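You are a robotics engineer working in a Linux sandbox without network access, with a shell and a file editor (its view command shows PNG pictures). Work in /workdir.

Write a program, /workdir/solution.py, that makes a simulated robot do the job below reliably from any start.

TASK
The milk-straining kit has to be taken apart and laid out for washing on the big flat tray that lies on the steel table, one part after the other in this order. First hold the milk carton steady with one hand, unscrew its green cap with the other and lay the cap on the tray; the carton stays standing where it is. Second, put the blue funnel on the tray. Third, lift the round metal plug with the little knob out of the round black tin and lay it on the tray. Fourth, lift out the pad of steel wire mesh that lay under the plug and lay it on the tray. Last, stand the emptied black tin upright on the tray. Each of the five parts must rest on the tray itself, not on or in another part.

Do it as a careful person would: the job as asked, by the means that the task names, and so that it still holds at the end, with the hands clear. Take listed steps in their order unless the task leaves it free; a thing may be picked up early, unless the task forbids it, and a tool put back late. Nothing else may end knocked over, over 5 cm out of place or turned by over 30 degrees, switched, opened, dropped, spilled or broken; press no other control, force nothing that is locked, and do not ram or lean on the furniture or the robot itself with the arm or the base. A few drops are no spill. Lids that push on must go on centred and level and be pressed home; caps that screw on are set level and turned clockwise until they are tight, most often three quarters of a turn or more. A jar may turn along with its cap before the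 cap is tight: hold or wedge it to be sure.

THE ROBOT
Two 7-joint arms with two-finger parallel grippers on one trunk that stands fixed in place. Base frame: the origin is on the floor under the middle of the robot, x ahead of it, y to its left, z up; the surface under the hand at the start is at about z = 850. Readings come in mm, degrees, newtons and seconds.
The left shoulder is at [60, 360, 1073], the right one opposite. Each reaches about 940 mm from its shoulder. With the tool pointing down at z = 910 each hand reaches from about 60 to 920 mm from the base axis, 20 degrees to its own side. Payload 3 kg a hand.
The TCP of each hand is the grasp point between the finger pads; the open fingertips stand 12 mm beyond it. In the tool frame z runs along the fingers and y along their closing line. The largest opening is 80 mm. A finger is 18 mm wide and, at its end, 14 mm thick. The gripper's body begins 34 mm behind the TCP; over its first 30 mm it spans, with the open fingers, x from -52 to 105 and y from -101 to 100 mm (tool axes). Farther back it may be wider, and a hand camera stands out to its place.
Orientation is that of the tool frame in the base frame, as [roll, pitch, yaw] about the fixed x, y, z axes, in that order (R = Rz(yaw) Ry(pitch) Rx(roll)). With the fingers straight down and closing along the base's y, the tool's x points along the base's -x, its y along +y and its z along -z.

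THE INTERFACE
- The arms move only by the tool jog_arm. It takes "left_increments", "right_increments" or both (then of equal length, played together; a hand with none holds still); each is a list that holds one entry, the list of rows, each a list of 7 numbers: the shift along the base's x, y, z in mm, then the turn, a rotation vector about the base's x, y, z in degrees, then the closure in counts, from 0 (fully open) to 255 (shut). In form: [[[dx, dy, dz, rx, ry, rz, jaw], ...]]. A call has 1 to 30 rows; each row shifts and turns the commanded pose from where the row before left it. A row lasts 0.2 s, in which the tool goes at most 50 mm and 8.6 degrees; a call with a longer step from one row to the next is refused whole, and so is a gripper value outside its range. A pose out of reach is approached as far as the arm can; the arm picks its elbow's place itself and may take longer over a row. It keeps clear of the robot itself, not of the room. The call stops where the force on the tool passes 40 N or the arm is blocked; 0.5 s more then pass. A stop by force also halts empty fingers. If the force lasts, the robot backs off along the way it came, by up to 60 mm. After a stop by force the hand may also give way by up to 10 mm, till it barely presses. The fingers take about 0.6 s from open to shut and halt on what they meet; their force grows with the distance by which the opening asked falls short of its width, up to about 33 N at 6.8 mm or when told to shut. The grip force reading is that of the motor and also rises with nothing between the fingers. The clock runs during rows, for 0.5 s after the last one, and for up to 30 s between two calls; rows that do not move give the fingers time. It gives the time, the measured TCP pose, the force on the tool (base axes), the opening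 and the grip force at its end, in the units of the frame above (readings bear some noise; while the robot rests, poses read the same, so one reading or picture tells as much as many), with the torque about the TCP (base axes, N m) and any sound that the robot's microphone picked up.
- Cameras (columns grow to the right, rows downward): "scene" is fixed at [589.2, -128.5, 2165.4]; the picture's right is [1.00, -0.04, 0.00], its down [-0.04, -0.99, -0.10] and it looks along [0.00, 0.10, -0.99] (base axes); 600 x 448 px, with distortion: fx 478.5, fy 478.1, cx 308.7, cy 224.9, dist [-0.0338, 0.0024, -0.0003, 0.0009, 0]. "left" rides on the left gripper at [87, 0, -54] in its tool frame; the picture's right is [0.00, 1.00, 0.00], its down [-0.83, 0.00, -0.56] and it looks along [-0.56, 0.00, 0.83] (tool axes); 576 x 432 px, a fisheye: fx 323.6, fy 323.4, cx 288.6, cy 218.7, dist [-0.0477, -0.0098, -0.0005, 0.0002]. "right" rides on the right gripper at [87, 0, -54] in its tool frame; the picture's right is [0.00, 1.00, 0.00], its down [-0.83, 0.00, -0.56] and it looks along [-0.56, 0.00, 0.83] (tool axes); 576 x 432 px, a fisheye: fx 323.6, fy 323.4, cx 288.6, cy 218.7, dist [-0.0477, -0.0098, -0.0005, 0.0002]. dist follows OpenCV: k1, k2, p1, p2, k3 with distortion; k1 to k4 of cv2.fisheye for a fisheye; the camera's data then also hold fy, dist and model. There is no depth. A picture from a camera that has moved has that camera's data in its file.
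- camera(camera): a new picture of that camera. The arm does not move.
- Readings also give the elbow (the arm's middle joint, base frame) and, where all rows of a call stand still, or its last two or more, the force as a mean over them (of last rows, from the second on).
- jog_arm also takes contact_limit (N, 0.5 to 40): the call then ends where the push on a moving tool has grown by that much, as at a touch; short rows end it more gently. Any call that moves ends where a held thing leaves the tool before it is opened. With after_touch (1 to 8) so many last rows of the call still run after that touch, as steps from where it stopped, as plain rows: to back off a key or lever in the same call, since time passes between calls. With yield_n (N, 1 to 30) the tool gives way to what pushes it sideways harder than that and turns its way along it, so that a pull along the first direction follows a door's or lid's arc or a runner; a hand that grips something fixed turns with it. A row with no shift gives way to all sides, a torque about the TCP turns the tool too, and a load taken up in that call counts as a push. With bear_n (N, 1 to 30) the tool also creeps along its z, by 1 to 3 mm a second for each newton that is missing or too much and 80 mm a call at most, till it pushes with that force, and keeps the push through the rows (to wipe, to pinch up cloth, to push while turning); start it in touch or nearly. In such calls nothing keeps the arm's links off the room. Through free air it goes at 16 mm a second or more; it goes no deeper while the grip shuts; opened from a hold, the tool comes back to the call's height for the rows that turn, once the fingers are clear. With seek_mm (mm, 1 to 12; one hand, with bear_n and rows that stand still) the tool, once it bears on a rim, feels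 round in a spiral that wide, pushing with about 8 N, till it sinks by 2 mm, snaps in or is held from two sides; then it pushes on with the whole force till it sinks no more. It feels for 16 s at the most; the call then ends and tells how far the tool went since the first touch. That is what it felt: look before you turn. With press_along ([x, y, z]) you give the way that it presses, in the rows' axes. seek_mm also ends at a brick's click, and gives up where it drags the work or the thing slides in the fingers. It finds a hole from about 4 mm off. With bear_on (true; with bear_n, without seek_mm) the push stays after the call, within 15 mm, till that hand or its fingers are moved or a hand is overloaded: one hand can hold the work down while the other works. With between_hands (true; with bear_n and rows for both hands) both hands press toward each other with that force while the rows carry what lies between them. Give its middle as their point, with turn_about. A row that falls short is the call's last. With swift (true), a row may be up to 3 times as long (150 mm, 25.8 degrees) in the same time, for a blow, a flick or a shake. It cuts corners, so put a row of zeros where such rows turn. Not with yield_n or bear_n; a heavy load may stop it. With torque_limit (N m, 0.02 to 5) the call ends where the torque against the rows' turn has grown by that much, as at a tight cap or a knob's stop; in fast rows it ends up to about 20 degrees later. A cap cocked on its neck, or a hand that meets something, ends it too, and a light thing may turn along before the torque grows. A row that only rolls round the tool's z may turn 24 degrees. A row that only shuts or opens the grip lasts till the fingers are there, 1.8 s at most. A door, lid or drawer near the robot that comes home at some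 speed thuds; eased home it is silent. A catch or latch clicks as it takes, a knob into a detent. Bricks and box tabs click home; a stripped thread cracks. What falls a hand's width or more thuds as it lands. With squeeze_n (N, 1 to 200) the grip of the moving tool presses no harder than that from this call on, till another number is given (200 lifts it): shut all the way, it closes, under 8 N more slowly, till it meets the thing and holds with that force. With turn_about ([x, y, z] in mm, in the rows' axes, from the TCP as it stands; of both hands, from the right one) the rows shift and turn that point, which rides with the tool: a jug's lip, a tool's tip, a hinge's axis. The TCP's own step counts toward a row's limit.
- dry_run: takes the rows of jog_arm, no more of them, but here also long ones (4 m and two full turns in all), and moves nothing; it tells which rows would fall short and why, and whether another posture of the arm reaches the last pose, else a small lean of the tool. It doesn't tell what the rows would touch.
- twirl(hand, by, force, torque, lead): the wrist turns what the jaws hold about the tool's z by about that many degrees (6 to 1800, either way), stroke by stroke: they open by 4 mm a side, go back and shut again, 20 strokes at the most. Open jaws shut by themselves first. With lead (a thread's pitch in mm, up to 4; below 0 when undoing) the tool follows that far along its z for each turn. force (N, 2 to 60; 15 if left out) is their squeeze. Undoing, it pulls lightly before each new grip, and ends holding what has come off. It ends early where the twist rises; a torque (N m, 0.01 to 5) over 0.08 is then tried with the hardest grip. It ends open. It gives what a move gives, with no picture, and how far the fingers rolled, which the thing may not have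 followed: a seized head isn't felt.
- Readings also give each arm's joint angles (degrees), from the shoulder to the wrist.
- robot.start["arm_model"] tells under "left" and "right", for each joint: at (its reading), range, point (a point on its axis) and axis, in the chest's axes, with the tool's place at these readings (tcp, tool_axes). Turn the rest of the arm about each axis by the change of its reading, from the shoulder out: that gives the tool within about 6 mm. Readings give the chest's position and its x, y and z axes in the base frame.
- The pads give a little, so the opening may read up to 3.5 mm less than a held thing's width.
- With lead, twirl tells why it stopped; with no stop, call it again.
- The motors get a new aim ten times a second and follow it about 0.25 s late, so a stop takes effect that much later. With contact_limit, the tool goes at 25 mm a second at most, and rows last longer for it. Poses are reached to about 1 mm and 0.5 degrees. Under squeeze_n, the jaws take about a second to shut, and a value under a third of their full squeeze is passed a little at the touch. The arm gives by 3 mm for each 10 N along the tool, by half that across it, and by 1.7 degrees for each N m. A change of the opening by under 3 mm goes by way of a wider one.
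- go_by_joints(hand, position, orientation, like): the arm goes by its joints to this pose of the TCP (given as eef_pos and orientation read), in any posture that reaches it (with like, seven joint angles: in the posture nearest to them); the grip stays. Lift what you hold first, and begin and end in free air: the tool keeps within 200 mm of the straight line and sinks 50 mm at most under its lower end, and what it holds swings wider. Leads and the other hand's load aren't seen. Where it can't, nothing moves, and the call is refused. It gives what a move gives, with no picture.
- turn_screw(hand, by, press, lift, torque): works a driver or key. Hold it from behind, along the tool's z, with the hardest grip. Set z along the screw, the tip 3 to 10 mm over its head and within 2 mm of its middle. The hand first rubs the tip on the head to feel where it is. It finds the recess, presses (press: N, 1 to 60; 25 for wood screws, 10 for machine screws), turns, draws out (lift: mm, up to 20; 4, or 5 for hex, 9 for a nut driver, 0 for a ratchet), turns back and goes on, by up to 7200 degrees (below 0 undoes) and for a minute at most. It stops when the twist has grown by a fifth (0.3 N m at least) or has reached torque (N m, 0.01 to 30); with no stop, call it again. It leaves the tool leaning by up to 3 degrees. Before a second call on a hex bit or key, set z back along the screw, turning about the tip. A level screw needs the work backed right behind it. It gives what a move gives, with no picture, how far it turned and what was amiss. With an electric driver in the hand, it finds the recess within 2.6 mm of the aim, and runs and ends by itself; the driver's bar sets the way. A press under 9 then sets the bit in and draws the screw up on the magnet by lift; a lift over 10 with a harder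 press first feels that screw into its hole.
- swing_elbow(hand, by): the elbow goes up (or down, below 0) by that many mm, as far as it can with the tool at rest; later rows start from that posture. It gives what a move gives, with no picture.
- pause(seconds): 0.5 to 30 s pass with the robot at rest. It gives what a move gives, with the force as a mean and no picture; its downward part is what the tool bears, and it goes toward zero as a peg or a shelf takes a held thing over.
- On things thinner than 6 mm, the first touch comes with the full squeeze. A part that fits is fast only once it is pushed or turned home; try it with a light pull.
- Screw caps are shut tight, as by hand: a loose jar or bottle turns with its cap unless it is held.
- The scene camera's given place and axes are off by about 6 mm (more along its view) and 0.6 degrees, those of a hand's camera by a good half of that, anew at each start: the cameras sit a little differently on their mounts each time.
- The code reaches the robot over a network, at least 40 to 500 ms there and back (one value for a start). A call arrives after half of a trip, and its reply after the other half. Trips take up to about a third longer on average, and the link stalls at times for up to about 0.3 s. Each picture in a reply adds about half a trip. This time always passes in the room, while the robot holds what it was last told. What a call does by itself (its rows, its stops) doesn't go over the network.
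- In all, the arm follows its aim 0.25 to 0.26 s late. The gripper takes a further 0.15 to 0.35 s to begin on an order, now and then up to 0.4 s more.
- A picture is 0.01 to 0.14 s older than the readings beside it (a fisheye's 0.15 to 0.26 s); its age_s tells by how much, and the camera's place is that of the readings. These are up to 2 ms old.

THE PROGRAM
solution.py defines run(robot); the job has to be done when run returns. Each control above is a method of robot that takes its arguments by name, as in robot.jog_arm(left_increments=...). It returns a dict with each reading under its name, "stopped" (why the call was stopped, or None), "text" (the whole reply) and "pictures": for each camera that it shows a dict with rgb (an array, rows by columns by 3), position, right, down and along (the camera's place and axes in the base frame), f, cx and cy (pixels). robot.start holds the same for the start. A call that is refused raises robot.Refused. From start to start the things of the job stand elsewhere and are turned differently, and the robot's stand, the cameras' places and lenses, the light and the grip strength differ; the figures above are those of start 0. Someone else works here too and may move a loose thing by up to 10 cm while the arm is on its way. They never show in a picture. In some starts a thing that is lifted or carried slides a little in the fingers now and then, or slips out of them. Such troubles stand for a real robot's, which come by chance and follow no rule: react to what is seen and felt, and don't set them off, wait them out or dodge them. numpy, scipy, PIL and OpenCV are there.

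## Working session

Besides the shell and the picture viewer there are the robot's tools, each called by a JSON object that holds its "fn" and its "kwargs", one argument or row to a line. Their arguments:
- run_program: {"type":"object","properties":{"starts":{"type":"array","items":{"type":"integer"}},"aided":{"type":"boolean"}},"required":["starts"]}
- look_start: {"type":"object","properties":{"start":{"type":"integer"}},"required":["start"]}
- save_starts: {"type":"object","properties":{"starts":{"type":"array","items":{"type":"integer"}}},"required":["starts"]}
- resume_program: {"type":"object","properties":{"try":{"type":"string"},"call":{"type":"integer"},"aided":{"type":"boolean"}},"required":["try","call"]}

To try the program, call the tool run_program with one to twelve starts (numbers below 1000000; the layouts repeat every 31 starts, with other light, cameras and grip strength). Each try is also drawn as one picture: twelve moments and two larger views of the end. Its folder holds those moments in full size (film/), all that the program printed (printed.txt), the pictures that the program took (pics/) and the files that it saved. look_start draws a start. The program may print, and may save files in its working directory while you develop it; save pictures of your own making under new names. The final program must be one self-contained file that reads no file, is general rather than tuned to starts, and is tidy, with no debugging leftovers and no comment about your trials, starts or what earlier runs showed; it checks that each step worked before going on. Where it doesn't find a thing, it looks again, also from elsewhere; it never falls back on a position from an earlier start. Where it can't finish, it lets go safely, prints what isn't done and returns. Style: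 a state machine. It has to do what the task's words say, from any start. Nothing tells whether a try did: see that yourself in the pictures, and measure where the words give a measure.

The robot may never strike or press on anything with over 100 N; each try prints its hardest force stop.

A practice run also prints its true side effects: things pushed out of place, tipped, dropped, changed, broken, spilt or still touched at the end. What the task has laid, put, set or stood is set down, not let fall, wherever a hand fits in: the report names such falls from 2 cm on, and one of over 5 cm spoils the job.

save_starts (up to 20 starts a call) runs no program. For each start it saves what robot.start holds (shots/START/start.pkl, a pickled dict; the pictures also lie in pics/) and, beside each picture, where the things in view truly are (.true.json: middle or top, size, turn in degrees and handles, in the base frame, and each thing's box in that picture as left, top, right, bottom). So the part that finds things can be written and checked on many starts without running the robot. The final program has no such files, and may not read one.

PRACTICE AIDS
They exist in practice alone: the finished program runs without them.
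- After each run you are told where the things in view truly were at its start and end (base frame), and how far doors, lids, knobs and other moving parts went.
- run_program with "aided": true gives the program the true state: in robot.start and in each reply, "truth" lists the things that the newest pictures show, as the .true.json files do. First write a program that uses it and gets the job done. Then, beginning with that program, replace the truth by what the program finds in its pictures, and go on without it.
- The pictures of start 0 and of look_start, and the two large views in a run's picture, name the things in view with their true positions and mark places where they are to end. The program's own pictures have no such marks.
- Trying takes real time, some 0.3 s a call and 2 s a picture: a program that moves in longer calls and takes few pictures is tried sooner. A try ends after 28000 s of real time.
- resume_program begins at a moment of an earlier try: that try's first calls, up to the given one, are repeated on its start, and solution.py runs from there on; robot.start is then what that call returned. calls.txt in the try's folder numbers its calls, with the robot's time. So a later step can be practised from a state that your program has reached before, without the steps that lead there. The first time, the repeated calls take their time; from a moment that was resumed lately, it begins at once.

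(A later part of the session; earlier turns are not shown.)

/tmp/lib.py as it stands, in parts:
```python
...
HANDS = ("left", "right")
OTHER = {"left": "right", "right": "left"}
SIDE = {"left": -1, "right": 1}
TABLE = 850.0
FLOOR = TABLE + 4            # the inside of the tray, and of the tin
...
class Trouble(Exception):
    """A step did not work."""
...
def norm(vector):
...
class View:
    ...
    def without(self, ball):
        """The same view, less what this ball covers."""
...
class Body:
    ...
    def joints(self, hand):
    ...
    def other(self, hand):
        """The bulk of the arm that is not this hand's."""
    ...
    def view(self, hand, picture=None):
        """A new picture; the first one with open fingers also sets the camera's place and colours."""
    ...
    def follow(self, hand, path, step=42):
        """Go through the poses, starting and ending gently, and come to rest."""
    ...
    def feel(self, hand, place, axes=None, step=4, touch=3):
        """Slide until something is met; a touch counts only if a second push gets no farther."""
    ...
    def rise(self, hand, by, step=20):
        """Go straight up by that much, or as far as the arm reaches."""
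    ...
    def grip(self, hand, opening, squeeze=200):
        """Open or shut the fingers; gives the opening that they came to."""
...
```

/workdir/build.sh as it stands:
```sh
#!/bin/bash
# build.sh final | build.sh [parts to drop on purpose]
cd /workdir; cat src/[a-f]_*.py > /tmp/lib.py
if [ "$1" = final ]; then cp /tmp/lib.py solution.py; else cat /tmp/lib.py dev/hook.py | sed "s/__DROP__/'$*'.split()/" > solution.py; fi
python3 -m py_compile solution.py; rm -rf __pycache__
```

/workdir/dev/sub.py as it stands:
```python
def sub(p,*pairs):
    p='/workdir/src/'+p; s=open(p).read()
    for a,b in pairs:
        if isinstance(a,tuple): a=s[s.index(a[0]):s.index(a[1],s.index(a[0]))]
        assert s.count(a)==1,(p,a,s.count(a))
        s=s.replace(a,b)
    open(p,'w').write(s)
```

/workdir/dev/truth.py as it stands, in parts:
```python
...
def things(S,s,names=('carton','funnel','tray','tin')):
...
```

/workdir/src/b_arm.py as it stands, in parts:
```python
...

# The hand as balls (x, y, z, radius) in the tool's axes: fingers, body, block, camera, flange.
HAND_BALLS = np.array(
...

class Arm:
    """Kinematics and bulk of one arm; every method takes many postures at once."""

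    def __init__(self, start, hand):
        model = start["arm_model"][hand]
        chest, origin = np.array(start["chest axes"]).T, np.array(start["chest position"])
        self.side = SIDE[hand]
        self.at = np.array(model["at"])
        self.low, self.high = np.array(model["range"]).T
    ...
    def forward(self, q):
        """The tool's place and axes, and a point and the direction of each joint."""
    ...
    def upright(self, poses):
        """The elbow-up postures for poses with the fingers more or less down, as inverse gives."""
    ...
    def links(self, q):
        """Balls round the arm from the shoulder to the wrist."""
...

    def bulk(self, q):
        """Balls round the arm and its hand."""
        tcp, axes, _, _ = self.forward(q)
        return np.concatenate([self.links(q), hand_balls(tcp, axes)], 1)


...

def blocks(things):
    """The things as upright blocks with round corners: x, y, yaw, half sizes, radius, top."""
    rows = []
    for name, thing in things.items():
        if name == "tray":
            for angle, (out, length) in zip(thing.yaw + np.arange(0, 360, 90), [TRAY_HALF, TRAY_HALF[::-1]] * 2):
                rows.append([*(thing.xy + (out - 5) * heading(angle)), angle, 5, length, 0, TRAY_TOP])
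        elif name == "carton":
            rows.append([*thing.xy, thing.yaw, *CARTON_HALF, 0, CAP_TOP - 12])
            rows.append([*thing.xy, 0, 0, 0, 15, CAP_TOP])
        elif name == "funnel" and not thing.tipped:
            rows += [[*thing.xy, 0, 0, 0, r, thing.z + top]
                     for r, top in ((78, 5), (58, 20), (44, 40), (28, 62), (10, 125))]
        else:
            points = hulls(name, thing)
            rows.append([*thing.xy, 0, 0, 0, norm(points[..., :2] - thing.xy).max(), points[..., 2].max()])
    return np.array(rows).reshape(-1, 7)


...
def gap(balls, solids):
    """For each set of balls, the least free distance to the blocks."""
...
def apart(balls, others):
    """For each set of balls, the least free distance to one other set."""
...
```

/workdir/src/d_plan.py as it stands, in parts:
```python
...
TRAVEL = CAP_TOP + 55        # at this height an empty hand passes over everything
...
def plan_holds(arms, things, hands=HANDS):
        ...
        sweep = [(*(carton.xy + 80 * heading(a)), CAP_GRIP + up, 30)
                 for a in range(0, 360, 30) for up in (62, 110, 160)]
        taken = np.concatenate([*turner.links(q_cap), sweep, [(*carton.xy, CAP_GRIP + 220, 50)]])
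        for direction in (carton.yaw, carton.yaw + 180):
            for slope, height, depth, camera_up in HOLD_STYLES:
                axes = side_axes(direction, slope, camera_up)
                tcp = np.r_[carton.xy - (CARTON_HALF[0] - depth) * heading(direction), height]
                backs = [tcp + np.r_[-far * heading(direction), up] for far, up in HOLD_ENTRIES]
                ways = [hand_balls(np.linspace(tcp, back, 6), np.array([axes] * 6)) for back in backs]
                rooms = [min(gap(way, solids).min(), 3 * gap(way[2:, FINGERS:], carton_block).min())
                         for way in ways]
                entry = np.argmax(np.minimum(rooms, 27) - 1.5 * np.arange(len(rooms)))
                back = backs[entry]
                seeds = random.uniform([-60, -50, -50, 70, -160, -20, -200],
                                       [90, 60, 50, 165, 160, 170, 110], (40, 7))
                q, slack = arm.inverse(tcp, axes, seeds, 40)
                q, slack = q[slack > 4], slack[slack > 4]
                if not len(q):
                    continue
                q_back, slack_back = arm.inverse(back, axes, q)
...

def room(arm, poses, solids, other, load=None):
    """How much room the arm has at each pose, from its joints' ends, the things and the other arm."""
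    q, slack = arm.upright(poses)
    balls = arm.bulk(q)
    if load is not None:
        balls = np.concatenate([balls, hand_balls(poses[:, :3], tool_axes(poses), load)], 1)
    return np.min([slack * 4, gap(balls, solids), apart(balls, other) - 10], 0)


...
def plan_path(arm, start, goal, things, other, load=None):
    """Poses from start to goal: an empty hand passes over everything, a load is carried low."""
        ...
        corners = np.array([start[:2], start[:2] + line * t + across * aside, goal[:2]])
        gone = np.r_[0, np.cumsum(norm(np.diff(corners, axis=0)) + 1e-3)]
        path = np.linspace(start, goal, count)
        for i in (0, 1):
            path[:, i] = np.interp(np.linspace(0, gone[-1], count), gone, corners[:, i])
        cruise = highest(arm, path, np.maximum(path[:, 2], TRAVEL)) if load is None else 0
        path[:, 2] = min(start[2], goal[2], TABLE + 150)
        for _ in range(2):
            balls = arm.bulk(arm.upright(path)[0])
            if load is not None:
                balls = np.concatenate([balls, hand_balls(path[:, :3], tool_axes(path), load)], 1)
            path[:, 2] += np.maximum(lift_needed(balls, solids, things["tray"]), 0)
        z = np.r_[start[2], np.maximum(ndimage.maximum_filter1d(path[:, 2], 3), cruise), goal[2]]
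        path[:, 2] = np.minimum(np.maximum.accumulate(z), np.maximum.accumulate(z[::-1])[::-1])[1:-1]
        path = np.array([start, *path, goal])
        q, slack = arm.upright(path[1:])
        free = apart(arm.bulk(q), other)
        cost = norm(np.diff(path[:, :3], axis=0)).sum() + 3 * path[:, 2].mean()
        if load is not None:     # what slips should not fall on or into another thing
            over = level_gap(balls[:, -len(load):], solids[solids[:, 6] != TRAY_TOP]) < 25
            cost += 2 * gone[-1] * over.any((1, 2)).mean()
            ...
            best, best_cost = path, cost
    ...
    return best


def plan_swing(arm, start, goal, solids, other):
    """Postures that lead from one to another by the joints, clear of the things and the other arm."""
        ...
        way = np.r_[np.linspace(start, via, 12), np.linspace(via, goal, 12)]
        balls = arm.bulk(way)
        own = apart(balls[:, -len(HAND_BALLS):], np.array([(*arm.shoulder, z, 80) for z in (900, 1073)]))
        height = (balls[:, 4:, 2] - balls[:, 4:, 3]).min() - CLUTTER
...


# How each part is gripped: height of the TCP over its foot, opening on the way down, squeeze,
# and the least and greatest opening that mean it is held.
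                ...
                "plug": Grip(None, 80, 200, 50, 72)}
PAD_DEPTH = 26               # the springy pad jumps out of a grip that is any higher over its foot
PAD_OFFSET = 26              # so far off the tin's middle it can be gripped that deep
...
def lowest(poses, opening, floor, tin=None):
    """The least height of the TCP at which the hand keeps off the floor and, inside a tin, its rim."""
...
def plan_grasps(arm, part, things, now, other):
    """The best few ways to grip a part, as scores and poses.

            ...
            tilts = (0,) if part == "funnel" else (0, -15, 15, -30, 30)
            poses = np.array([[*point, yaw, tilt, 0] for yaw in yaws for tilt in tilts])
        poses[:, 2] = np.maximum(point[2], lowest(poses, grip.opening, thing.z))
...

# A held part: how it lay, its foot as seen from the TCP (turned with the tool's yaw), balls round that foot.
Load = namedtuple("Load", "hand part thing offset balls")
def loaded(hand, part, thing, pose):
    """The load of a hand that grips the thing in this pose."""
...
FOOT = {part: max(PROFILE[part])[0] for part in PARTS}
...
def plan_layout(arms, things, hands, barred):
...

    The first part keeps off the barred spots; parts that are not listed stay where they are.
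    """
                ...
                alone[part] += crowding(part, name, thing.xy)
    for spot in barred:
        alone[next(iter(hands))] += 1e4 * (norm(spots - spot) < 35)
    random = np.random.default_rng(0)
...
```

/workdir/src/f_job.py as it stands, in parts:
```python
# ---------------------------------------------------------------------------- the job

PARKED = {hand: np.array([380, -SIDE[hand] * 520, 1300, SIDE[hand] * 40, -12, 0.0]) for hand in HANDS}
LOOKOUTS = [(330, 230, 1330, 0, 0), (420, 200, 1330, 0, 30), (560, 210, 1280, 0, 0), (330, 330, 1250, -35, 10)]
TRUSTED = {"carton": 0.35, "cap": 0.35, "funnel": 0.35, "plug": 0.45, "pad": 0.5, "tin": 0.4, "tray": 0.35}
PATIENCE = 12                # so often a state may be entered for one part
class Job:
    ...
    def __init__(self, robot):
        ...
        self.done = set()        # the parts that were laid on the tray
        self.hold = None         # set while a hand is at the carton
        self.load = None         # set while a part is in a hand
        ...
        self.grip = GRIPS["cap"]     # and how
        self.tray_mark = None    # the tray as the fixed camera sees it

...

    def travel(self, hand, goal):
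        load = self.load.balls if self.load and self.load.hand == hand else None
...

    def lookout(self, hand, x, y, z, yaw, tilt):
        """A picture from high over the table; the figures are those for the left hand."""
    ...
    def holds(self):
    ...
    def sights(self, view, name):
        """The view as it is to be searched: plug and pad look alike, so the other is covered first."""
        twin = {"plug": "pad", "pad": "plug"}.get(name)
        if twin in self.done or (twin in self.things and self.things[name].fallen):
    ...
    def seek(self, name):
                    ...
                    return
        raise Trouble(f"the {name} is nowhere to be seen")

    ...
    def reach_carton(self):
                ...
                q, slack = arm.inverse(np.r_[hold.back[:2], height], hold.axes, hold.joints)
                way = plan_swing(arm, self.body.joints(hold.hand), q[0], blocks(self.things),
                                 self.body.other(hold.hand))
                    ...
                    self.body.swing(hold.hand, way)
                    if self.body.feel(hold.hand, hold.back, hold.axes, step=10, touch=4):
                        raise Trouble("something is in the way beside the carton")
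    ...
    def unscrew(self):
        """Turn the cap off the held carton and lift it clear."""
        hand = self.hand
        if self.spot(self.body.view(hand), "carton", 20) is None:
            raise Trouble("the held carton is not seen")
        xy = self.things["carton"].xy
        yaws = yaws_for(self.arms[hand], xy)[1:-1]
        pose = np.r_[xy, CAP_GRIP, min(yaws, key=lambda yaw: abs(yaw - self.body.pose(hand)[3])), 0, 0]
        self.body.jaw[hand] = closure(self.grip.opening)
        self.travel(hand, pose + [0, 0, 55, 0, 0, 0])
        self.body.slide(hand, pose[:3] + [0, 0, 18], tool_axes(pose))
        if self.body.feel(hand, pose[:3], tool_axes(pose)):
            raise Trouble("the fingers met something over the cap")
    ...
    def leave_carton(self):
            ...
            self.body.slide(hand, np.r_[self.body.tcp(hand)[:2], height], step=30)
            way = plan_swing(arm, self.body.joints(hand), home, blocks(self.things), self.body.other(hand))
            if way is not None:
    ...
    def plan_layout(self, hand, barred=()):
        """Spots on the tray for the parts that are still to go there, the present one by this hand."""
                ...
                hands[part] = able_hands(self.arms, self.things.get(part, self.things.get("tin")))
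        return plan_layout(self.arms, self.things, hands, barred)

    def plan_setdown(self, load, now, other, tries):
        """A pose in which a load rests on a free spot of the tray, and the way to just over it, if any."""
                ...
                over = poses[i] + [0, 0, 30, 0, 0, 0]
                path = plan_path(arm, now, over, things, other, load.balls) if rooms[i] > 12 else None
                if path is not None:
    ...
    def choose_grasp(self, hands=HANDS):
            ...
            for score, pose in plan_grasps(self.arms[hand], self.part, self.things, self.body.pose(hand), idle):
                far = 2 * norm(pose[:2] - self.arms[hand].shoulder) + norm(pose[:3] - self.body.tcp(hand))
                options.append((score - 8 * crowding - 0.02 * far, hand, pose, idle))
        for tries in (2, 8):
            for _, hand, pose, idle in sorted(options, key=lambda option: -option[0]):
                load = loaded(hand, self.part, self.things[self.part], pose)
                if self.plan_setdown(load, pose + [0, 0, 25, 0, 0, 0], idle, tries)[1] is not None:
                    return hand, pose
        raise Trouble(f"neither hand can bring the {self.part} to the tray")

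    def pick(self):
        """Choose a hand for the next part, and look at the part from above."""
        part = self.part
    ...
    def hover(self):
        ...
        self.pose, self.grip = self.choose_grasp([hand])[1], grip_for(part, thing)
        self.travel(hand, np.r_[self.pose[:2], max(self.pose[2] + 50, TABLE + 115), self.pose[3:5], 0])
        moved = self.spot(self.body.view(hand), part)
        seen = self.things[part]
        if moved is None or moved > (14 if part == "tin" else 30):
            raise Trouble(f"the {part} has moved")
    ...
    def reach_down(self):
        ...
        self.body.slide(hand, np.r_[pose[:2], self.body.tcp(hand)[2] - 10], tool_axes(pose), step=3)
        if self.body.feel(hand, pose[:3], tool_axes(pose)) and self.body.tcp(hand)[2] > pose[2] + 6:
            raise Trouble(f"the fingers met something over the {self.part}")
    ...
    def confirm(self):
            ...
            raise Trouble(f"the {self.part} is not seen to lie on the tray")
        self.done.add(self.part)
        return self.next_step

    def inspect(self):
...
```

```bash
cd /workdir; python3 dev/t_hold.py | cut -c1-75 > /tmp/hold_old.txt; python3 - <<'P'
import sys; sys.path.insert(0,'dev')
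from sub import sub
sub('b_arm.py',
(('# The hand as balls','class Arm:'),'''# The hand as balls (x, y, z, radius) in the tool's axes: its body, block, camera and flange.
HAND_BALLS = np.array(
    [(0, y, z, 30) for y in np.linspace(-72, 72, 7) for z in (-64, -88)]
    + [(x, y, -52, 18) for x in (-10, 10) for y in (-86, 86)]
    + [(x, y, -82, 19) for x in (-12, 12) for y in (-87, 87)]
    + [(-38, 0, -55, 18), (-38, 0, -72, 18), (92, 0, -66, 21), (55, 0, -84, 12)]
    + [(0, y, -133, 25) for y in (-65, 65)]
    + [(0, 0, z, 46) for z in (-140, -180, -220)])


def fingers(opening=80):
    """Balls round the fingers, and round what lies between them."""
    half = opening / 2
    return np.array([(0, side * y, z, r) for side in (-1, 1)
                     for y, z, r in ((7, 2, 10), (half + 7, 2, 10), (half + 13, -20, 13))])


def riding(balls, tcp, axes):
    """Balls that ride on the tool, placed for each of its poses."""
    centres = np.einsum("nij,kj->nki", axes, balls[:, :3]) + tcp[:, None]
    return np.concatenate([centres, np.broadcast_to(balls[:, 3:], centres.shape[:2] + (1,))], -1)


'''),
(('    def bulk(self','# ------'),'''    def bulk(self, q, load=None, opening=80):
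        """Balls round the arm, then round its hand, then round the load if it has one."""
        tcp, axes, _, _ = self.forward(q)
        balls = np.concatenate([HAND_BALLS, fingers(opening), *([load.balls] if load else [])])
        return np.concatenate([self.links(q), riding(balls, tcp, axes)], 1)


'''),
("def blocks(things):",'''# Parts that narrow toward the top, as stacked discs (radius, top); the funnel's lowest covers its tab.
STEPS = {"funnel": ((78, 5), (58, 20), (44, 40), (28, 62), (10, 125)), "plug": ((34, 7), (10, 27))}


def blocks(things):'''),
(('        elif name == "funnel" and not','        else:\n            points = hulls'),'''        elif name in STEPS and not thing.tipped:
            rows += [[*thing.xy, 0, 0, 0, radius, thing.z + top] for radius, top in STEPS[name]]
'''))
sub('d_plan.py',
(('                ways = [hand_balls','                entry = np'),'''                ways = [(np.linspace(tcp, back, 6), np.array([axes] * 6)) for back in backs]
                rooms = [min(gap(riding(np.r_[HAND_BALLS, fingers()], *way), solids).min(),
                             3 * gap(riding(HAND_BALLS, *way)[2:], carton_block).min()) for way in ways]
'''),
("def room(arm, poses, solids, other, load=None):","def room(arm, poses, solids, other, opening=80):"),
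(('    balls = arm.bulk(q)\n    if load','    return np.min([slack'),"    balls = arm.bulk(q, opening=opening)\n"),
(('            balls = arm.bulk(arm.upright(path)[0])\n','            path[:, 2] += np'),"            balls = arm.bulk(arm.upright(path)[0], load)\n"),
("balls[:, -len(load):]","balls[:, -len(load.balls):]"),
("def plan_swing(arm, start, goal, solids, other):","def plan_swing(arm, start, goal, solids, other, load=None):"),
("        balls = arm.bulk(way)\n        own = apart(balls[:, -len(HAND_BALLS):], np","        balls = arm.bulk(way, load)\n        own = apart(balls[:, 12:], np"),
(('# How each part is gripped','PAD_DEPTH = 26'),'''# How each part is gripped: height of the TCP over its foot, by how much higher it may be, opening on
# the way down, squeeze, and the least and greatest opening that mean it is held.
Grip = namedtuple("Grip", "height leeway opening squeeze least most")
GRIPS = {"cap": Grip(14, 6, 56, 25, 20, 31), "funnel": Grip(102, 8, 60, 25, 9, 24),
         "plug": Grip(23, 6, 50, 30, 12, 24), "pad": Grip(15, 9, 80, 200, 25, 62),
         "tin": Grip(48, 25, 44, 200, 1.5, 12)}
TIPPED_GRIPS = {"cap": Grip(None, 6, 56, 25, 8, 31), "funnel": Grip(None, 6, 60, 200, 9, 24),
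                "plug": Grip(None, 6, 80, 200, 50, 72)}
'''),
('"""The best few ways to grip a part, as scores and poses.','"""The ways to grip a part, as scores and poses.'),
(('            poses = np.array([[*point, yaw, tilt, 0] for yaw in yaws for tilt in tilts])','# A held part'),'''            poses = np.array([[*(point + [0, 0, up]), yaw, tilt, 0] for yaw in yaws for tilt in tilts
                              for up in ((0, 8) if part == "pad" else (0,))])
        poses[:, 2] = np.maximum(poses[:, 2], lowest(poses, grip.opening, thing.z))
        costs = 0.8 * np.abs(poses[:, 4]) + 2 * poses[:, 2]
    rooms = np.min([room(arm, poses + [0, 0, up, 0, 0, 0], blocks(beside), other, grip.opening)
                    for up in (0, 40, 80)], 0)
    scores = np.minimum(rooms, 40) - (costs - costs.min()) - 0.03 * np.abs(poses[:, 3] - now[3])
    scores -= 4 * np.maximum(10 - rooms, 0)
    return list(zip(scores[rooms > 1], poses[rooms > 1]))


def above(pose):
    """The pose from which the hand goes down to grip."""
    return np.r_[pose[:2], max(pose[2] + 50, TABLE + 115), pose[3:5], 0]


'''),
("    for spot in barred:\n","""    first = next(iter(hands))
    if first in things and things[first].fallen:
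        alone[first] += 3 * (norm(spots - things[first].xy) < 65)
    for spot in barred:
"""),
("alone[next(iter(hands))] += 1e4","alone[first] += 1e4"),
("The first part keeps off the barred spots; parts","The first part keeps off the barred spots and off where it has fallen; parts"),
)
sub('f_job.py',
("LOOKOUTS = [","WAITING = {hand: np.array([570, -SIDE[hand] * 310, TRAVEL, SIDE[hand] * 10, 0, 0.0]) for hand in HANDS}\nLOOKOUTS = ["),
('"plug": 0.45','"plug": 0.4'),
("        self.tray_mark = None ","        self.tried = []          # the hands and poses that were tried on it before\n        self.mirages = []        # places where it seemed to lie, and did not\n        self.tray_mark = None "),
(('    def travel(self','    def lookout'),'''    def load_of(self, hand):
        return self.load if self.load and self.load.hand == hand else None

    def swing(self, hand, posture):
        """Go to a posture by the joints; tells whether there was a clear way."""
        way = plan_swing(self.arms[hand], self.body.joints(hand), posture, blocks(self.things),
                         self.body.other(hand), self.load_of(hand))
        if way is not None:
            self.body.swing(hand, way)
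        return way is not None

    def unwind(self, hand):
        """The arm picks its elbow's place itself and can wind its shoulder up: set it upright again."""
        if abs(self.body.joints(hand)[2]) < 75:
            return
        with suppress(Trouble):
            self.body.rise(hand, max(TRAVEL + 110 * bool(self.load) - self.body.tcp(hand)[2], 0))
        for pose in (self.body.pose(hand), PARKED[hand]):
            q, slack = self.arms[hand].upright(pose)
            if slack[0] > 2 and self.swing(hand, q[0]):
                return

    def travel(self, hand, goal):
        load = self.load_of(hand)
        if not load and "tray" in self.things:
            self.unwind(hand)
        path = plan_path(self.arms[hand], self.body.pose(hand), goal, self.things, self.body.other(hand), load)
        if path is None:
            raise Trouble(f"no clear way for the {hand} hand")
        self.body.follow(hand, path, 28 if load else 42)

    def park(self, hand):
        """Take a hand out of the other's way; with a load, it stays low and as near as will do."""
        pose = PARKED[hand]
        if self.load_of(hand):
            arm = self.arms[hand]
            near = apart(arm.bulk(arm.upright(WAITING[hand])[0])[0], self.body.other(hand)) > 130
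            pose = np.r_[(WAITING if near else PARKED)[hand][:2], TRAVEL, pose[3], self.body.pose(hand)[4:]]
        if norm(self.body.tcp(hand) - pose[:3]) > 20:
            self.travel(hand, pose)

'''),
("        if not load and \"tray\" in self.things:\n","        if not load:\n"),
("        twin = {\"plug\"","        for xy in self.mirages if name == self.part else ():\n            view = view.without([*xy, FLOOR + 10, FOOT[name]])\n        twin = {\"plug\""),
('"""The view as it is to be searched: plug and pad look alike, so the other is covered first."""','"""The view less the mirages; as plug and pad look alike, first also less the other of the two."""'),
('        raise Trouble(f"the {name} is nowhere','        self.mirages = []\n        raise Trouble(f"the {name} is nowhere'),
(('                way = plan_swing(arm, self.body.joints(hold.hand)','                    if self.body.feel(hold.hand'),'''                if slack[0] > 2 and self.swing(hold.hand, q[0]):
                    self.hold, self.hand = hold, OTHER[hold.hand]
'''),
(('            way = plan_swing(arm, self.body.joints(hand), home','                self.hold = None'),'            if self.swing(hand, home):\n'),
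("        return plan_layout(self.arms, self.things, hands, barred)","        held = {self.part: self.load.thing} if self.load else {}\n        return plan_layout(self.arms, {**self.things, **held}, hands, barred)"),
("things, other, load.balls) if rooms","things, other, load) if rooms"),
(('                far = 2 * norm(pose[:2]','        raise Trouble(f"neither'),'''                far = 2 * norm(pose[:2] - self.arms[hand].shoulder) + norm(pose[:3] - self.body.tcp(hand))
                failed = sum(5 + 25 * (norm(pose - before) < 25) for by, before in self.tried if by == hand)
                options.append((score - 8 * crowding - 0.02 * far - failed, hand, pose, idle))
        options.sort(key=lambda option: -option[0])
        for tries in (2, 8):
            for hand, pose, idle in [option[1:] for option in options[:6] + options[6::5][:6]]:
                load = loaded(hand, self.part, self.things[self.part], pose)
                if (plan_path(self.arms[hand], self.body.pose(hand), above(pose), self.things, idle) is not None
                        and self.plan_setdown(load, pose + [0, 0, 25, 0, 0, 0], idle, tries)[1] is not None):
                    return hand, pose
'''),
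("        self.travel(hand, np.r_[self.pose[:2], max(self.pose[2] + 50, TABLE + 115), self.pose[3:5], 0])\n","        self.travel(hand, above(self.pose))\n"),
("        if moved is None or moved > (14 if","        if moved is None and thing.fallen:\n            self.mirages.append(thing.xy)\n        if moved is None or moved > (14 if"),
("and self.body.tcp(hand)[2] > pose[2] + 6:","and self.body.tcp(hand)[2] > pose[2] + self.grip.leeway:"),
("        self.done.add(self.part)\n","        self.done.add(self.part)\n        self.tried, self.mirages = [], []\n"),
("        hand = self.hand\n        if self.load:\n            self.body.grip(hand, 0, self.grip.squeeze)\n            if self.holds():\n                self.body.rise(hand, 15)\n","        hand = self.hand\n        if self.pose is not None:\n            self.tried.append((hand, self.pose))\n            self.pose = None\n        if self.load:\n            self.body.grip(hand, 0, self.grip.squeeze)\n            if self.holds():\n                self.body.rise(hand, 15)\n                self.unwind(hand)\n"),
("        self.tried, self.mirages = [], []\n        return self.next_step","        self.pose, self.tried, self.mirages = None, [], []\n        return self.next_step"),
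)
P
./build.sh; grep -n "hand_balls\|FINGERS" src/*.py;  python3 dev/t_hold.py | cut -c1-75 > /tmp/hold_new.txt; paste <(cut -c1-58 /tmp/hold_old.txt) <(cut -c20-58 /tmp/hold_new.txt)
```

```text
0 [475.  45.] 71.0 0.7s left 39 head -109 1022.0 [   3.   	0.8s left 39 head -109 1022.0 [   3.   
1 [413. -45.] -152.0 0.8s left 36 head -152 1022.0 [   6. 	0 0.9s left 36 head -152 1022.0 [   6. 
2 [ 485. -154.] 163.0 0.7s right 31 head 163 1022.0 [ -26.	.0 0.8s right 31 head 163 1022.0 [ -26.
3 [318. -73.] 19.0 0.8s left 37 head -161 1022.0 [  21.   	0.8s left 37 head -161 1022.0 [  21.   
4 [347. -96.] 0.0 0.8s left 33 head 180 1022.0 [  17.   64	.8s left 33 head 180 1022.0 [  17.   64
5 [ 349. -191.] -169.0 0.7s left 35 head -169 1022.0 [  36	9.0 0.8s left 35 head -169 1022.0 [  36
6 [ 425. -138.] -95.0 0.8s left 36 head -95 1022.0 [  43. 	.0 0.8s left 36 head -95 1022.0 [  43. 
7 [462.  36.] 160.0 0.7s right 34 head 160 1022.0 [   5.  	 0.8s right 34 head 160 1022.0 [   5.  
8 [411. -18.] -88.0 0.9s right 25 head 92 1014.0 [  24.  -	 1.0s right 25 head 92 1014.0 [  24.  -
9 [377.   9.] 146.0 0.8s right 38 head 146 1022.0 [   9.  	 0.9s right 38 head 146 1022.0 [   9.  
10 [ 541. -121.] 94.0 0.7s left 39 head -86 1022.0 [  27. 	.0 0.8s left 39 head -86 1022.0 [  27. 
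11 [388. -63.] 137.0 0.7s right 37 head 137 1022.0 [  -3. 	0 0.7s right 37 head 137 1022.0 [  -3. 
12 [532.  97.] -82.0 0.7s right 38 head 98 1022.0 [  26.  	0 0.8s right 38 head 98 1022.0 [  26.  
13 [328.  17.] -177.0 0.8s left 34 head -177 1022.0 [  -8.	.0 0.9s left 34 head -177 1022.0 [  -8.
14 [523.  14.] 158.0 0.7s left 24 head -22 1020.0 [  16.  	0 0.7s left 24 head -22 1020.0 [  16.  
15 [322. -20.] 136.0 0.8s right 32 head 136 1022.0 [  18. 	0 0.8s right 31 head 136 1020.0 [  20. 
16 [371. -72.] 156.0 0.8s right 34 head 156 1022.0 [ -16. 	0 0.8s right 34 head 156 1022.0 [ -16. 
17 [451.  65.] 125.0 0.9s right 38 head 125 1022.0 [  17. 	0 0.8s right 38 head 125 1022.0 [  17. 
18 [ 478. -136.] 135.0 0.6s right 37 head 135 1022.0 [ -21	5.0 0.7s right 37 head 135 1022.0 [ -21
19 [412.   6.] 135.0 0.7s right 38 head 135 1022.0 [   7. 	0 0.7s right 38 head 135 1022.0 [   7. 
20 [400. -71.] 178.0 0.8s right 32 head 178 1020.0 [ -17. 	0 0.9s right 32 head 178 1020.0 [ -17. 
21 [510. -29.] -138.0 0.7s left 36 head -138 1022.0 [  14.	.0 0.7s left 36 head -138 1022.0 [  14.
22 [ 337. -105.] -78.0 0.7s right 33 head 102 1022.0 [   3	8.0 0.8s right 33 head 102 1022.0 [   3
23 [ 532. -113.] -66.0 0.8s right 38 head 114 1022.0 [   0	6.0 0.7s right 38 head 114 1022.0 [   0
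24 [ 521. -294.] 72.0 0.3s left 36 head -108 1022.0 [  34.	.0 0.3s left 36 head -108 1022.0 [  34.
25 [319.  13.] 48.0 0.8s left 37 head -132 1022.0 [  17.  	 0.8s left 37 head -132 1022.0 [  17.  
26 [361.  68.] 39.0 0.7s left 29 head 39 1005.0 [-15. -69.	 0.8s left 29 head 39 1005.0 [-15. -69.
27 [321.  28.] -23.0 0.8s right 37 head 157 1022.0 [   5. 	0 0.8s right 37 head 157 1022.0 [   5. 
28 [515. -26.] -176.0 0.6s right 32 head 4 962.0 [  55.   	.0 0.6s right 32 head 4 962.0 [  55.   
29 [292.  55.] 10.0 0.8s left 36 head -170 1022.0 [ -19.  	 0.8s left 36 head -170 1022.0 [ -19.  
30 [467. -35.] -31.0 0.7s right 35 head 149 1022.0 [  -7. 	0 0.7s right 35 head 149 1022.0 [  -7. 
```

```bash
cd /workdir; ls; wc -l src/*.py; cat build.sh; ls dev; ls runs | tail -5
```

```text
build.sh
dev
pics
runs
shots
solution.py
src
src_011
start0
view
  118 src/a_head.py
  159 src/b_arm.py
  306 src/c_see.py
  347 src/d_plan.py
  141 src/e_body.py
  545 src/f_job.py
 1616 total
#!/bin/bash
# build.sh final | build.sh [parts to drop on purpose]
cd /workdir; cat src/[a-f]_*.py > /tmp/lib.py
if [ "$1" = final ]; then cp /tmp/lib.py solution.py; else cat /tmp/lib.py dev/hook.py | sed "s/__DROP__/'$*'.split()/" > solution.py; fi
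python3 -m py_compile solution.py; rm -rf __pycache__
base.py
cam.py
e_pad.py
e_pad2.py
exp.sh
hook.py
kin.py
lg.sh
mont.py
ov.py
padlog.py
padyaw.py
sub.py
t_hold.py
t_lay.py
t_plug.py
t_reach.py
t_scene.py
t_see.py
t_see0.py
truth.py
022_start34
022_start35
022_start36
022_start37
022_start38
```

```bash
cd /workdir; cat src/a_head.py src/b_arm.py
```

```text
"""Take the milk-straining kit apart and lay it out on the baking tray.

Lengths are in mm, angles in degrees, places in the base frame.  The file holds, in this order:
the sizes of the things, the model of the arms, the picture work, the planning, the motions,
and the state machine that does the job.
"""
from collections import Counter, namedtuple
from contextlib import suppress
from copy import copy
from dataclasses import dataclass, replace

import cv2
import numpy as np
from scipy import ndimage
from scipy.spatial.transform import Rotation

HANDS = ("left", "right")
OTHER = {"left": "right", "right": "left"}
SIDE = {"left": -1, "right": 1}

TABLE = 850.0
FLOOR = TABLE + 4            # the inside of the tray, and of the tin
CLUTTER = TABLE + 82         # other kitchenware on the table is taken to be this high
TRAY_HALF = np.array([300.0, 200.0])
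TRAY_TOP = TABLE + 20
CARTON_HALF = np.array([45.0, 30.5])
CARTON_SHOULDER = TABLE + 188
COLLAR = TABLE + 194         # the white ring under the cap
CAP_TOP = TABLE + 206
TIN_WALL = 100.0             # radius of the middle of the tin's wall

# Outlines of the round parts as they stand: (radius, height over the foot).
PROFILE = {
    "cap": [(13.3, 0), (13, 8), (11.5, 11)],
    "funnel": [(57.5, 0), (57.5, 8), (8.5, 70), (6, 125)],
    "plug": [(34, 1), (33, 4), (5, 10), (9, 21), (5, 27)],
    "pad": [(22, 2), (35, 11), (36, 18), (34, 25), (20, 33)],
    "tin": [(97, 0), (103, 75)],
}
PARTS = tuple(PROFILE)

# How a part lies if a fall has tipped it over: the angle of its axis from the vertical, and the heights
# on that axis of the point that then counts as its place and of the point where it is then gripped.
TIPPED = {"cap": (90, 5.5, 5.5), "funnel": (114, 38, 97), "plug": (141, 3, 3)}


class Trouble(Exception):
    """A step did not work."""


class Slip(Trouble):
    """The robot has felt a held thing go."""


@dataclass
class Thing:
    """Where a thing is: the middle of its foot, the height it rests on, and its turn."""
    xy: np.ndarray
    z: float = TABLE
    yaw: float = 0.0
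    fallen: bool = False
    tipped: bool = False


def turn(axis, angle):
    return Rotation.from_euler(axis, angle, degrees=True).as_matrix()


def heading(angle):
    """The level unit vector(s) at this angle from the base's x."""
    return np.stack([np.cos(np.radians(angle)), np.sin(np.radians(angle))], -1)


def bearing(vector):
    vector = np.asarray(vector)
    return np.degrees(np.arctan2(vector[..., 1], vector[..., 0]))


def wrap(angle, period=360):
    return (angle + period / 2) % period - period / 2


def norm(vector):
    return np.linalg.norm(vector, axis=-1)


def local(xy, thing):
    """Level places in a thing's own axes."""
    return (np.asarray(xy) - thing.xy) @ turn("z", thing.yaw)[:2, :2]


def placed(name, thing, points):
    """Where points of an upright thing (from the middle of its foot) are as it lies now."""
    if thing.tipped:
        angle, middle, _ = TIPPED[name]
        cos, sin = heading(angle)
        low = min((height - middle) * cos - radius * sin for radius, height in PROFILE[name])
        points = (points - np.array([0, 0, middle])) @ turn("y", angle).T - [0, 0, low]
    return points @ turn("z", thing.yaw).T + [*thing.xy, thing.z]


def hulls(name, thing):
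    """The thing as convex pieces, each a set of points; of the carton, only the green top."""
    if name == "carton":
        (a, b), top = CARTON_HALF, CARTON_SHOULDER - TABLE
        corners = [(u * a, v * (b - 1), top - drop) for u in (-1, 1) for v in (-1, 1) for drop in (0, 12)]
        return placed(name, thing, np.array([corners + [(-a, 0, top - 28), (a, 0, top - 28)]]))
    ring = heading(np.arange(0, 360, 10))
    rings = [np.c_[ring * radius, np.full(len(ring), height)] for radius, height in PROFILE[name]]
    return placed(name, thing, np.array([np.r_[a, b] for a, b in zip(rings, rings[1:])]))


def tool_axes(pose):
    """The tool's axes for poses (x, y, z, yaw, tilt, roll); zero angles point it straight down."""
    angles = np.asarray(pose, float)[..., 3:]
    return Rotation.from_euler("ZYX", angles, degrees=True).as_matrix() @ np.diag([-1.0, 1, -1])


# ---------------------------------------------------------------------------- the arms

CAMERA_AT = np.array([87.0, 0, -54])
CAMERA_AXES = np.array([[0, 1, 0], [-0.827, 0, -0.562], [-0.562, 0, 0.827]])

# The hand as balls (x, y, z, radius) in the tool's axes: its body, block, camera and flange.
HAND_BALLS = np.array(
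    [(0, y, z, 30) for y in np.linspace(-72, 72, 7) for z in (-64, -88)]
    + [(x, y, -52, 18) for x in (-10, 10) for y in (-86, 86)]
    + [(x, y, -82, 19) for x in (-12, 12) for y in (-87, 87)]
    + [(-38, 0, -55, 18), (-38, 0, -72, 18), (92, 0, -66, 21), (55, 0, -84, 12)]
    + [(0, y, -133, 25) for y in (-65, 65)]
    + [(0, 0, z, 46) for z in (-140, -180, -220)])


def fingers(opening=80):
    """Balls round the fingers, and round what lies between them."""
    half = opening / 2
    return np.array([(0, side * y, z, r) for side in (-1, 1)
                     for y, z, r in ((7, 2, 10), (half + 7, 2, 10), (half + 13, -20, 13))])


def riding(balls, tcp, axes):
    """Balls that ride on the tool, placed for each of its poses."""
    centres = np.einsum("nij,kj->nki", axes, balls[:, :3]) + tcp[:, None]
    return np.concatenate([centres, np.broadcast_to(balls[:, 3:], centres.shape[:2] + (1,))], -1)


class Arm:
    """Kinematics and bulk of one arm; every method takes many postures at once."""

    def __init__(self, start, hand):
        model = start["arm_model"][hand]
        chest, origin = np.array(start["chest axes"]).T, np.array(start["chest position"])
        self.side = SIDE[hand]
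        self.at = np.array(model["at"])
        self.low, self.high = np.array(model["range"]).T
        self.low[3] = 35         # an elbow any straighter gives no more reach, and may lock
        self.points = np.array(model["point"]) @ chest.T + origin
        self.axes = np.array(model["axis"]) @ chest.T
        self.axes /= norm(self.axes)[:, None]
        self.tcp = chest @ model["tcp"] + origin
        self.tool = Rotation.from_matrix(chest @ np.array(model["tool_axes"]).T).as_matrix()
        self.shoulder = self.points[0, :2]

    def forward(self, q):
        """The tool's place and axes, and a point and the direction of each joint."""
        q = np.atleast_2d(q)
        rot, shift = np.tile(np.eye(3), (len(q), 1, 1)), np.zeros((len(q), 3))
        points, axes = [], []
        for i in range(7):
            point, axis = rot @ self.points[i] + shift, rot @ self.axes[i]
            step = Rotation.from_rotvec(axis * np.radians(q[:, i:i + 1] - self.at[i])).as_matrix()
            rot, shift = step @ rot, np.einsum("nij,nj->ni", step, shift - point) + point
            points.append(point)
            axes.append(axis)
        return rot @ self.tcp + shift, rot @ self.tool, np.stack(points, 1), np.stack(axes, 1)

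    def inverse(self, tcp, axes, seed, rounds=24):
        """Postures near the seeds, and how far each keeps off the joints' ends (-99: no solution)."""
        q = np.clip(np.atleast_2d(seed), self.low + 1, self.high - 1)
        for i in range(rounds + 1):
            at, rot, points, joints = self.forward(q)
            twist = Rotation.from_matrix(axes @ rot.transpose(0, 2, 1)).as_rotvec()
            error = np.concatenate([(tcp - at) / 300, twist], 1)
            if i == rounds:
                break
            jac_t = np.concatenate([np.cross(joints, at[:, None] - points) / 300, joints], 2)
            jac = jac_t.transpose(0, 2, 1)
            solve = jac_t @ np.linalg.inv(jac @ jac_t + 2e-3 * np.eye(6))
            ease = np.clip(self.low + 20 - q, 0, 20) - np.clip(q - self.high + 20, 0, 20)
            ease *= 0.004 * (i < rounds - 6)
            step = np.einsum("nij,nj->ni", solve, error - np.einsum("nij,nj->ni", jac, ease)) + ease
            step *= np.minimum(1, 0.4 / (np.abs(step).max(1, keepdims=True) + 1e-9))
            q = np.clip(q + np.degrees(step), self.low + 1, self.high - 1)
        slack = np.minimum(q - self.low, self.high - q).min(1)
        return q, np.where(norm(error) < 0.006, slack, -99)

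    def upright(self, poses):
        """The elbow-up postures for poses with the fingers more or less down, as inverse gives."""
        poses = np.atleast_2d(poses)
        out = poses[:, :2] - self.shoulder
        seed = np.zeros((len(poses), 7))
        seed[:, 0] = self.side * bearing(out)
        seed[:, 1] = np.interp(norm(out), [300, 800], [-30, 50])
        seed[:, 3] = np.interp(norm(out), [300, 800], [160, 50])
        seed[:, 5] = 180 - seed[:, 1] - seed[:, 3]
        seed[:, 6] = seed[:, 0] - self.side * poses[:, 3]
        q, slack = self.inverse(poses[:, :3], tool_axes(poses), seed)
        twisted = np.minimum(seed[:, 6] - self.low[6], self.high[6] - seed[:, 6])
        return q, np.where(np.abs(q[:, 2]) < 35, np.minimum(slack, twisted), -99)

    def links(self, q):
        """Balls round the arm from the shoulder to the wrist."""
        _, _, points, axes = self.forward(q)
        shoulder, upper, elbow, wrist = (points[:, i] for i in (0, 2, 3, 4))
        along = axes[:, 4] * np.sign(np.sum(axes[:, 4] * (wrist - elbow), 1))[:, None]
        bulge = self.side * axes[:, 5]
        balls = [(shoulder + (upper - shoulder) * t, 68) for t in (0, 0.3, 0.6, 0.85)]
        balls += [(elbow + axes[:, 3] * d, 64) for d in (-50, 50)]
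        balls += [(wrist - along * d + bulge * b, r) for d, b, r in (
            (330, 0, 64), (265, 0, 62), (205, 15, 60), (150, 60, 45), (100, 78, 42), (50, 85, 45),
            (0, 80, 54), (0, 0, 58))]
        balls.append((wrist + (points[:, 6] - wrist) * 0.3, 52))
        return np.stack([np.c_[c, np.full(len(c), r)] for c, r in balls], 1)

    def bulk(self, q, load=None, opening=80):
        """Balls round the arm, then round its hand, then round the load if it has one."""
        tcp, axes, _, _ = self.forward(q)
        balls = np.concatenate([HAND_BALLS, fingers(opening), *([load.balls] if load else [])])
        return np.concatenate([self.links(q), riding(balls, tcp, axes)], 1)


# ---------------------------------------------------------------------------- clearance

# Parts that narrow toward the top, as stacked discs (radius, top); the funnel's lowest covers its tab.
STEPS = {"funnel": ((78, 5), (58, 20), (44, 40), (28, 62), (10, 125)), "plug": ((34, 7), (10, 27))}


def blocks(things):
    """The things as upright blocks with round corners: x, y, yaw, half sizes, radius, top."""
    rows = []
    for name, thing in things.items():
        if name == "tray":
            for angle, (out, length) in zip(thing.yaw + np.arange(0, 360, 90), [TRAY_HALF, TRAY_HALF[::-1]] * 2):
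                rows.append([*(thing.xy + (out - 5) * heading(angle)), angle, 5, length, 0, TRAY_TOP])
        elif name == "carton":
            rows.append([*thing.xy, thing.yaw, *CARTON_HALF, 0, CAP_TOP - 12])
            rows.append([*thing.xy, 0, 0, 0, 15, CAP_TOP])
        elif name in STEPS and not thing.tipped:
            rows += [[*thing.xy, 0, 0, 0, radius, thing.z + top] for radius, top in STEPS[name]]
        else:
            points = hulls(name, thing)
            rows.append([*thing.xy, 0, 0, 0, norm(points[..., :2] - thing.xy).max(), points[..., 2].max()])
    return np.array(rows).reshape(-1, 7)


def level_gap(balls, solids):
    """The level distance from each ball's centre to each block (below 0 over it)."""
    dx, dy = balls[..., 0, None] - solids[:, 0], balls[..., 1, None] - solids[:, 1]
    cos, sin = heading(solids[:, 2]).T
    u, v = np.abs(dx * cos + dy * sin) - solids[:, 3], np.abs(dy * cos - dx * sin) - solids[:, 4]
    return (np.hypot(np.maximum(u, 0), np.maximum(v, 0)) + np.minimum(np.maximum(u, v), 0)
            - solids[:, 5])


def gap(balls, solids):
    """For each set of balls, the least free distance to the blocks."""
    side, up = level_gap(balls, solids), balls[..., 2, None] - solids[:, 6]
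    free = np.hypot(np.maximum(side, 0), np.maximum(up, 0)) + np.minimum(np.maximum(side, up), 0)
    return (free - balls[..., 3, None]).min((-1, -2), initial=999)


def apart(balls, others):
    """For each set of balls, the least free distance to one other set."""
    free = norm(balls[..., None, :3] - others[:, :3]) - balls[..., 3, None] - others[:, 3]
    return free.min((-1, -2))
```

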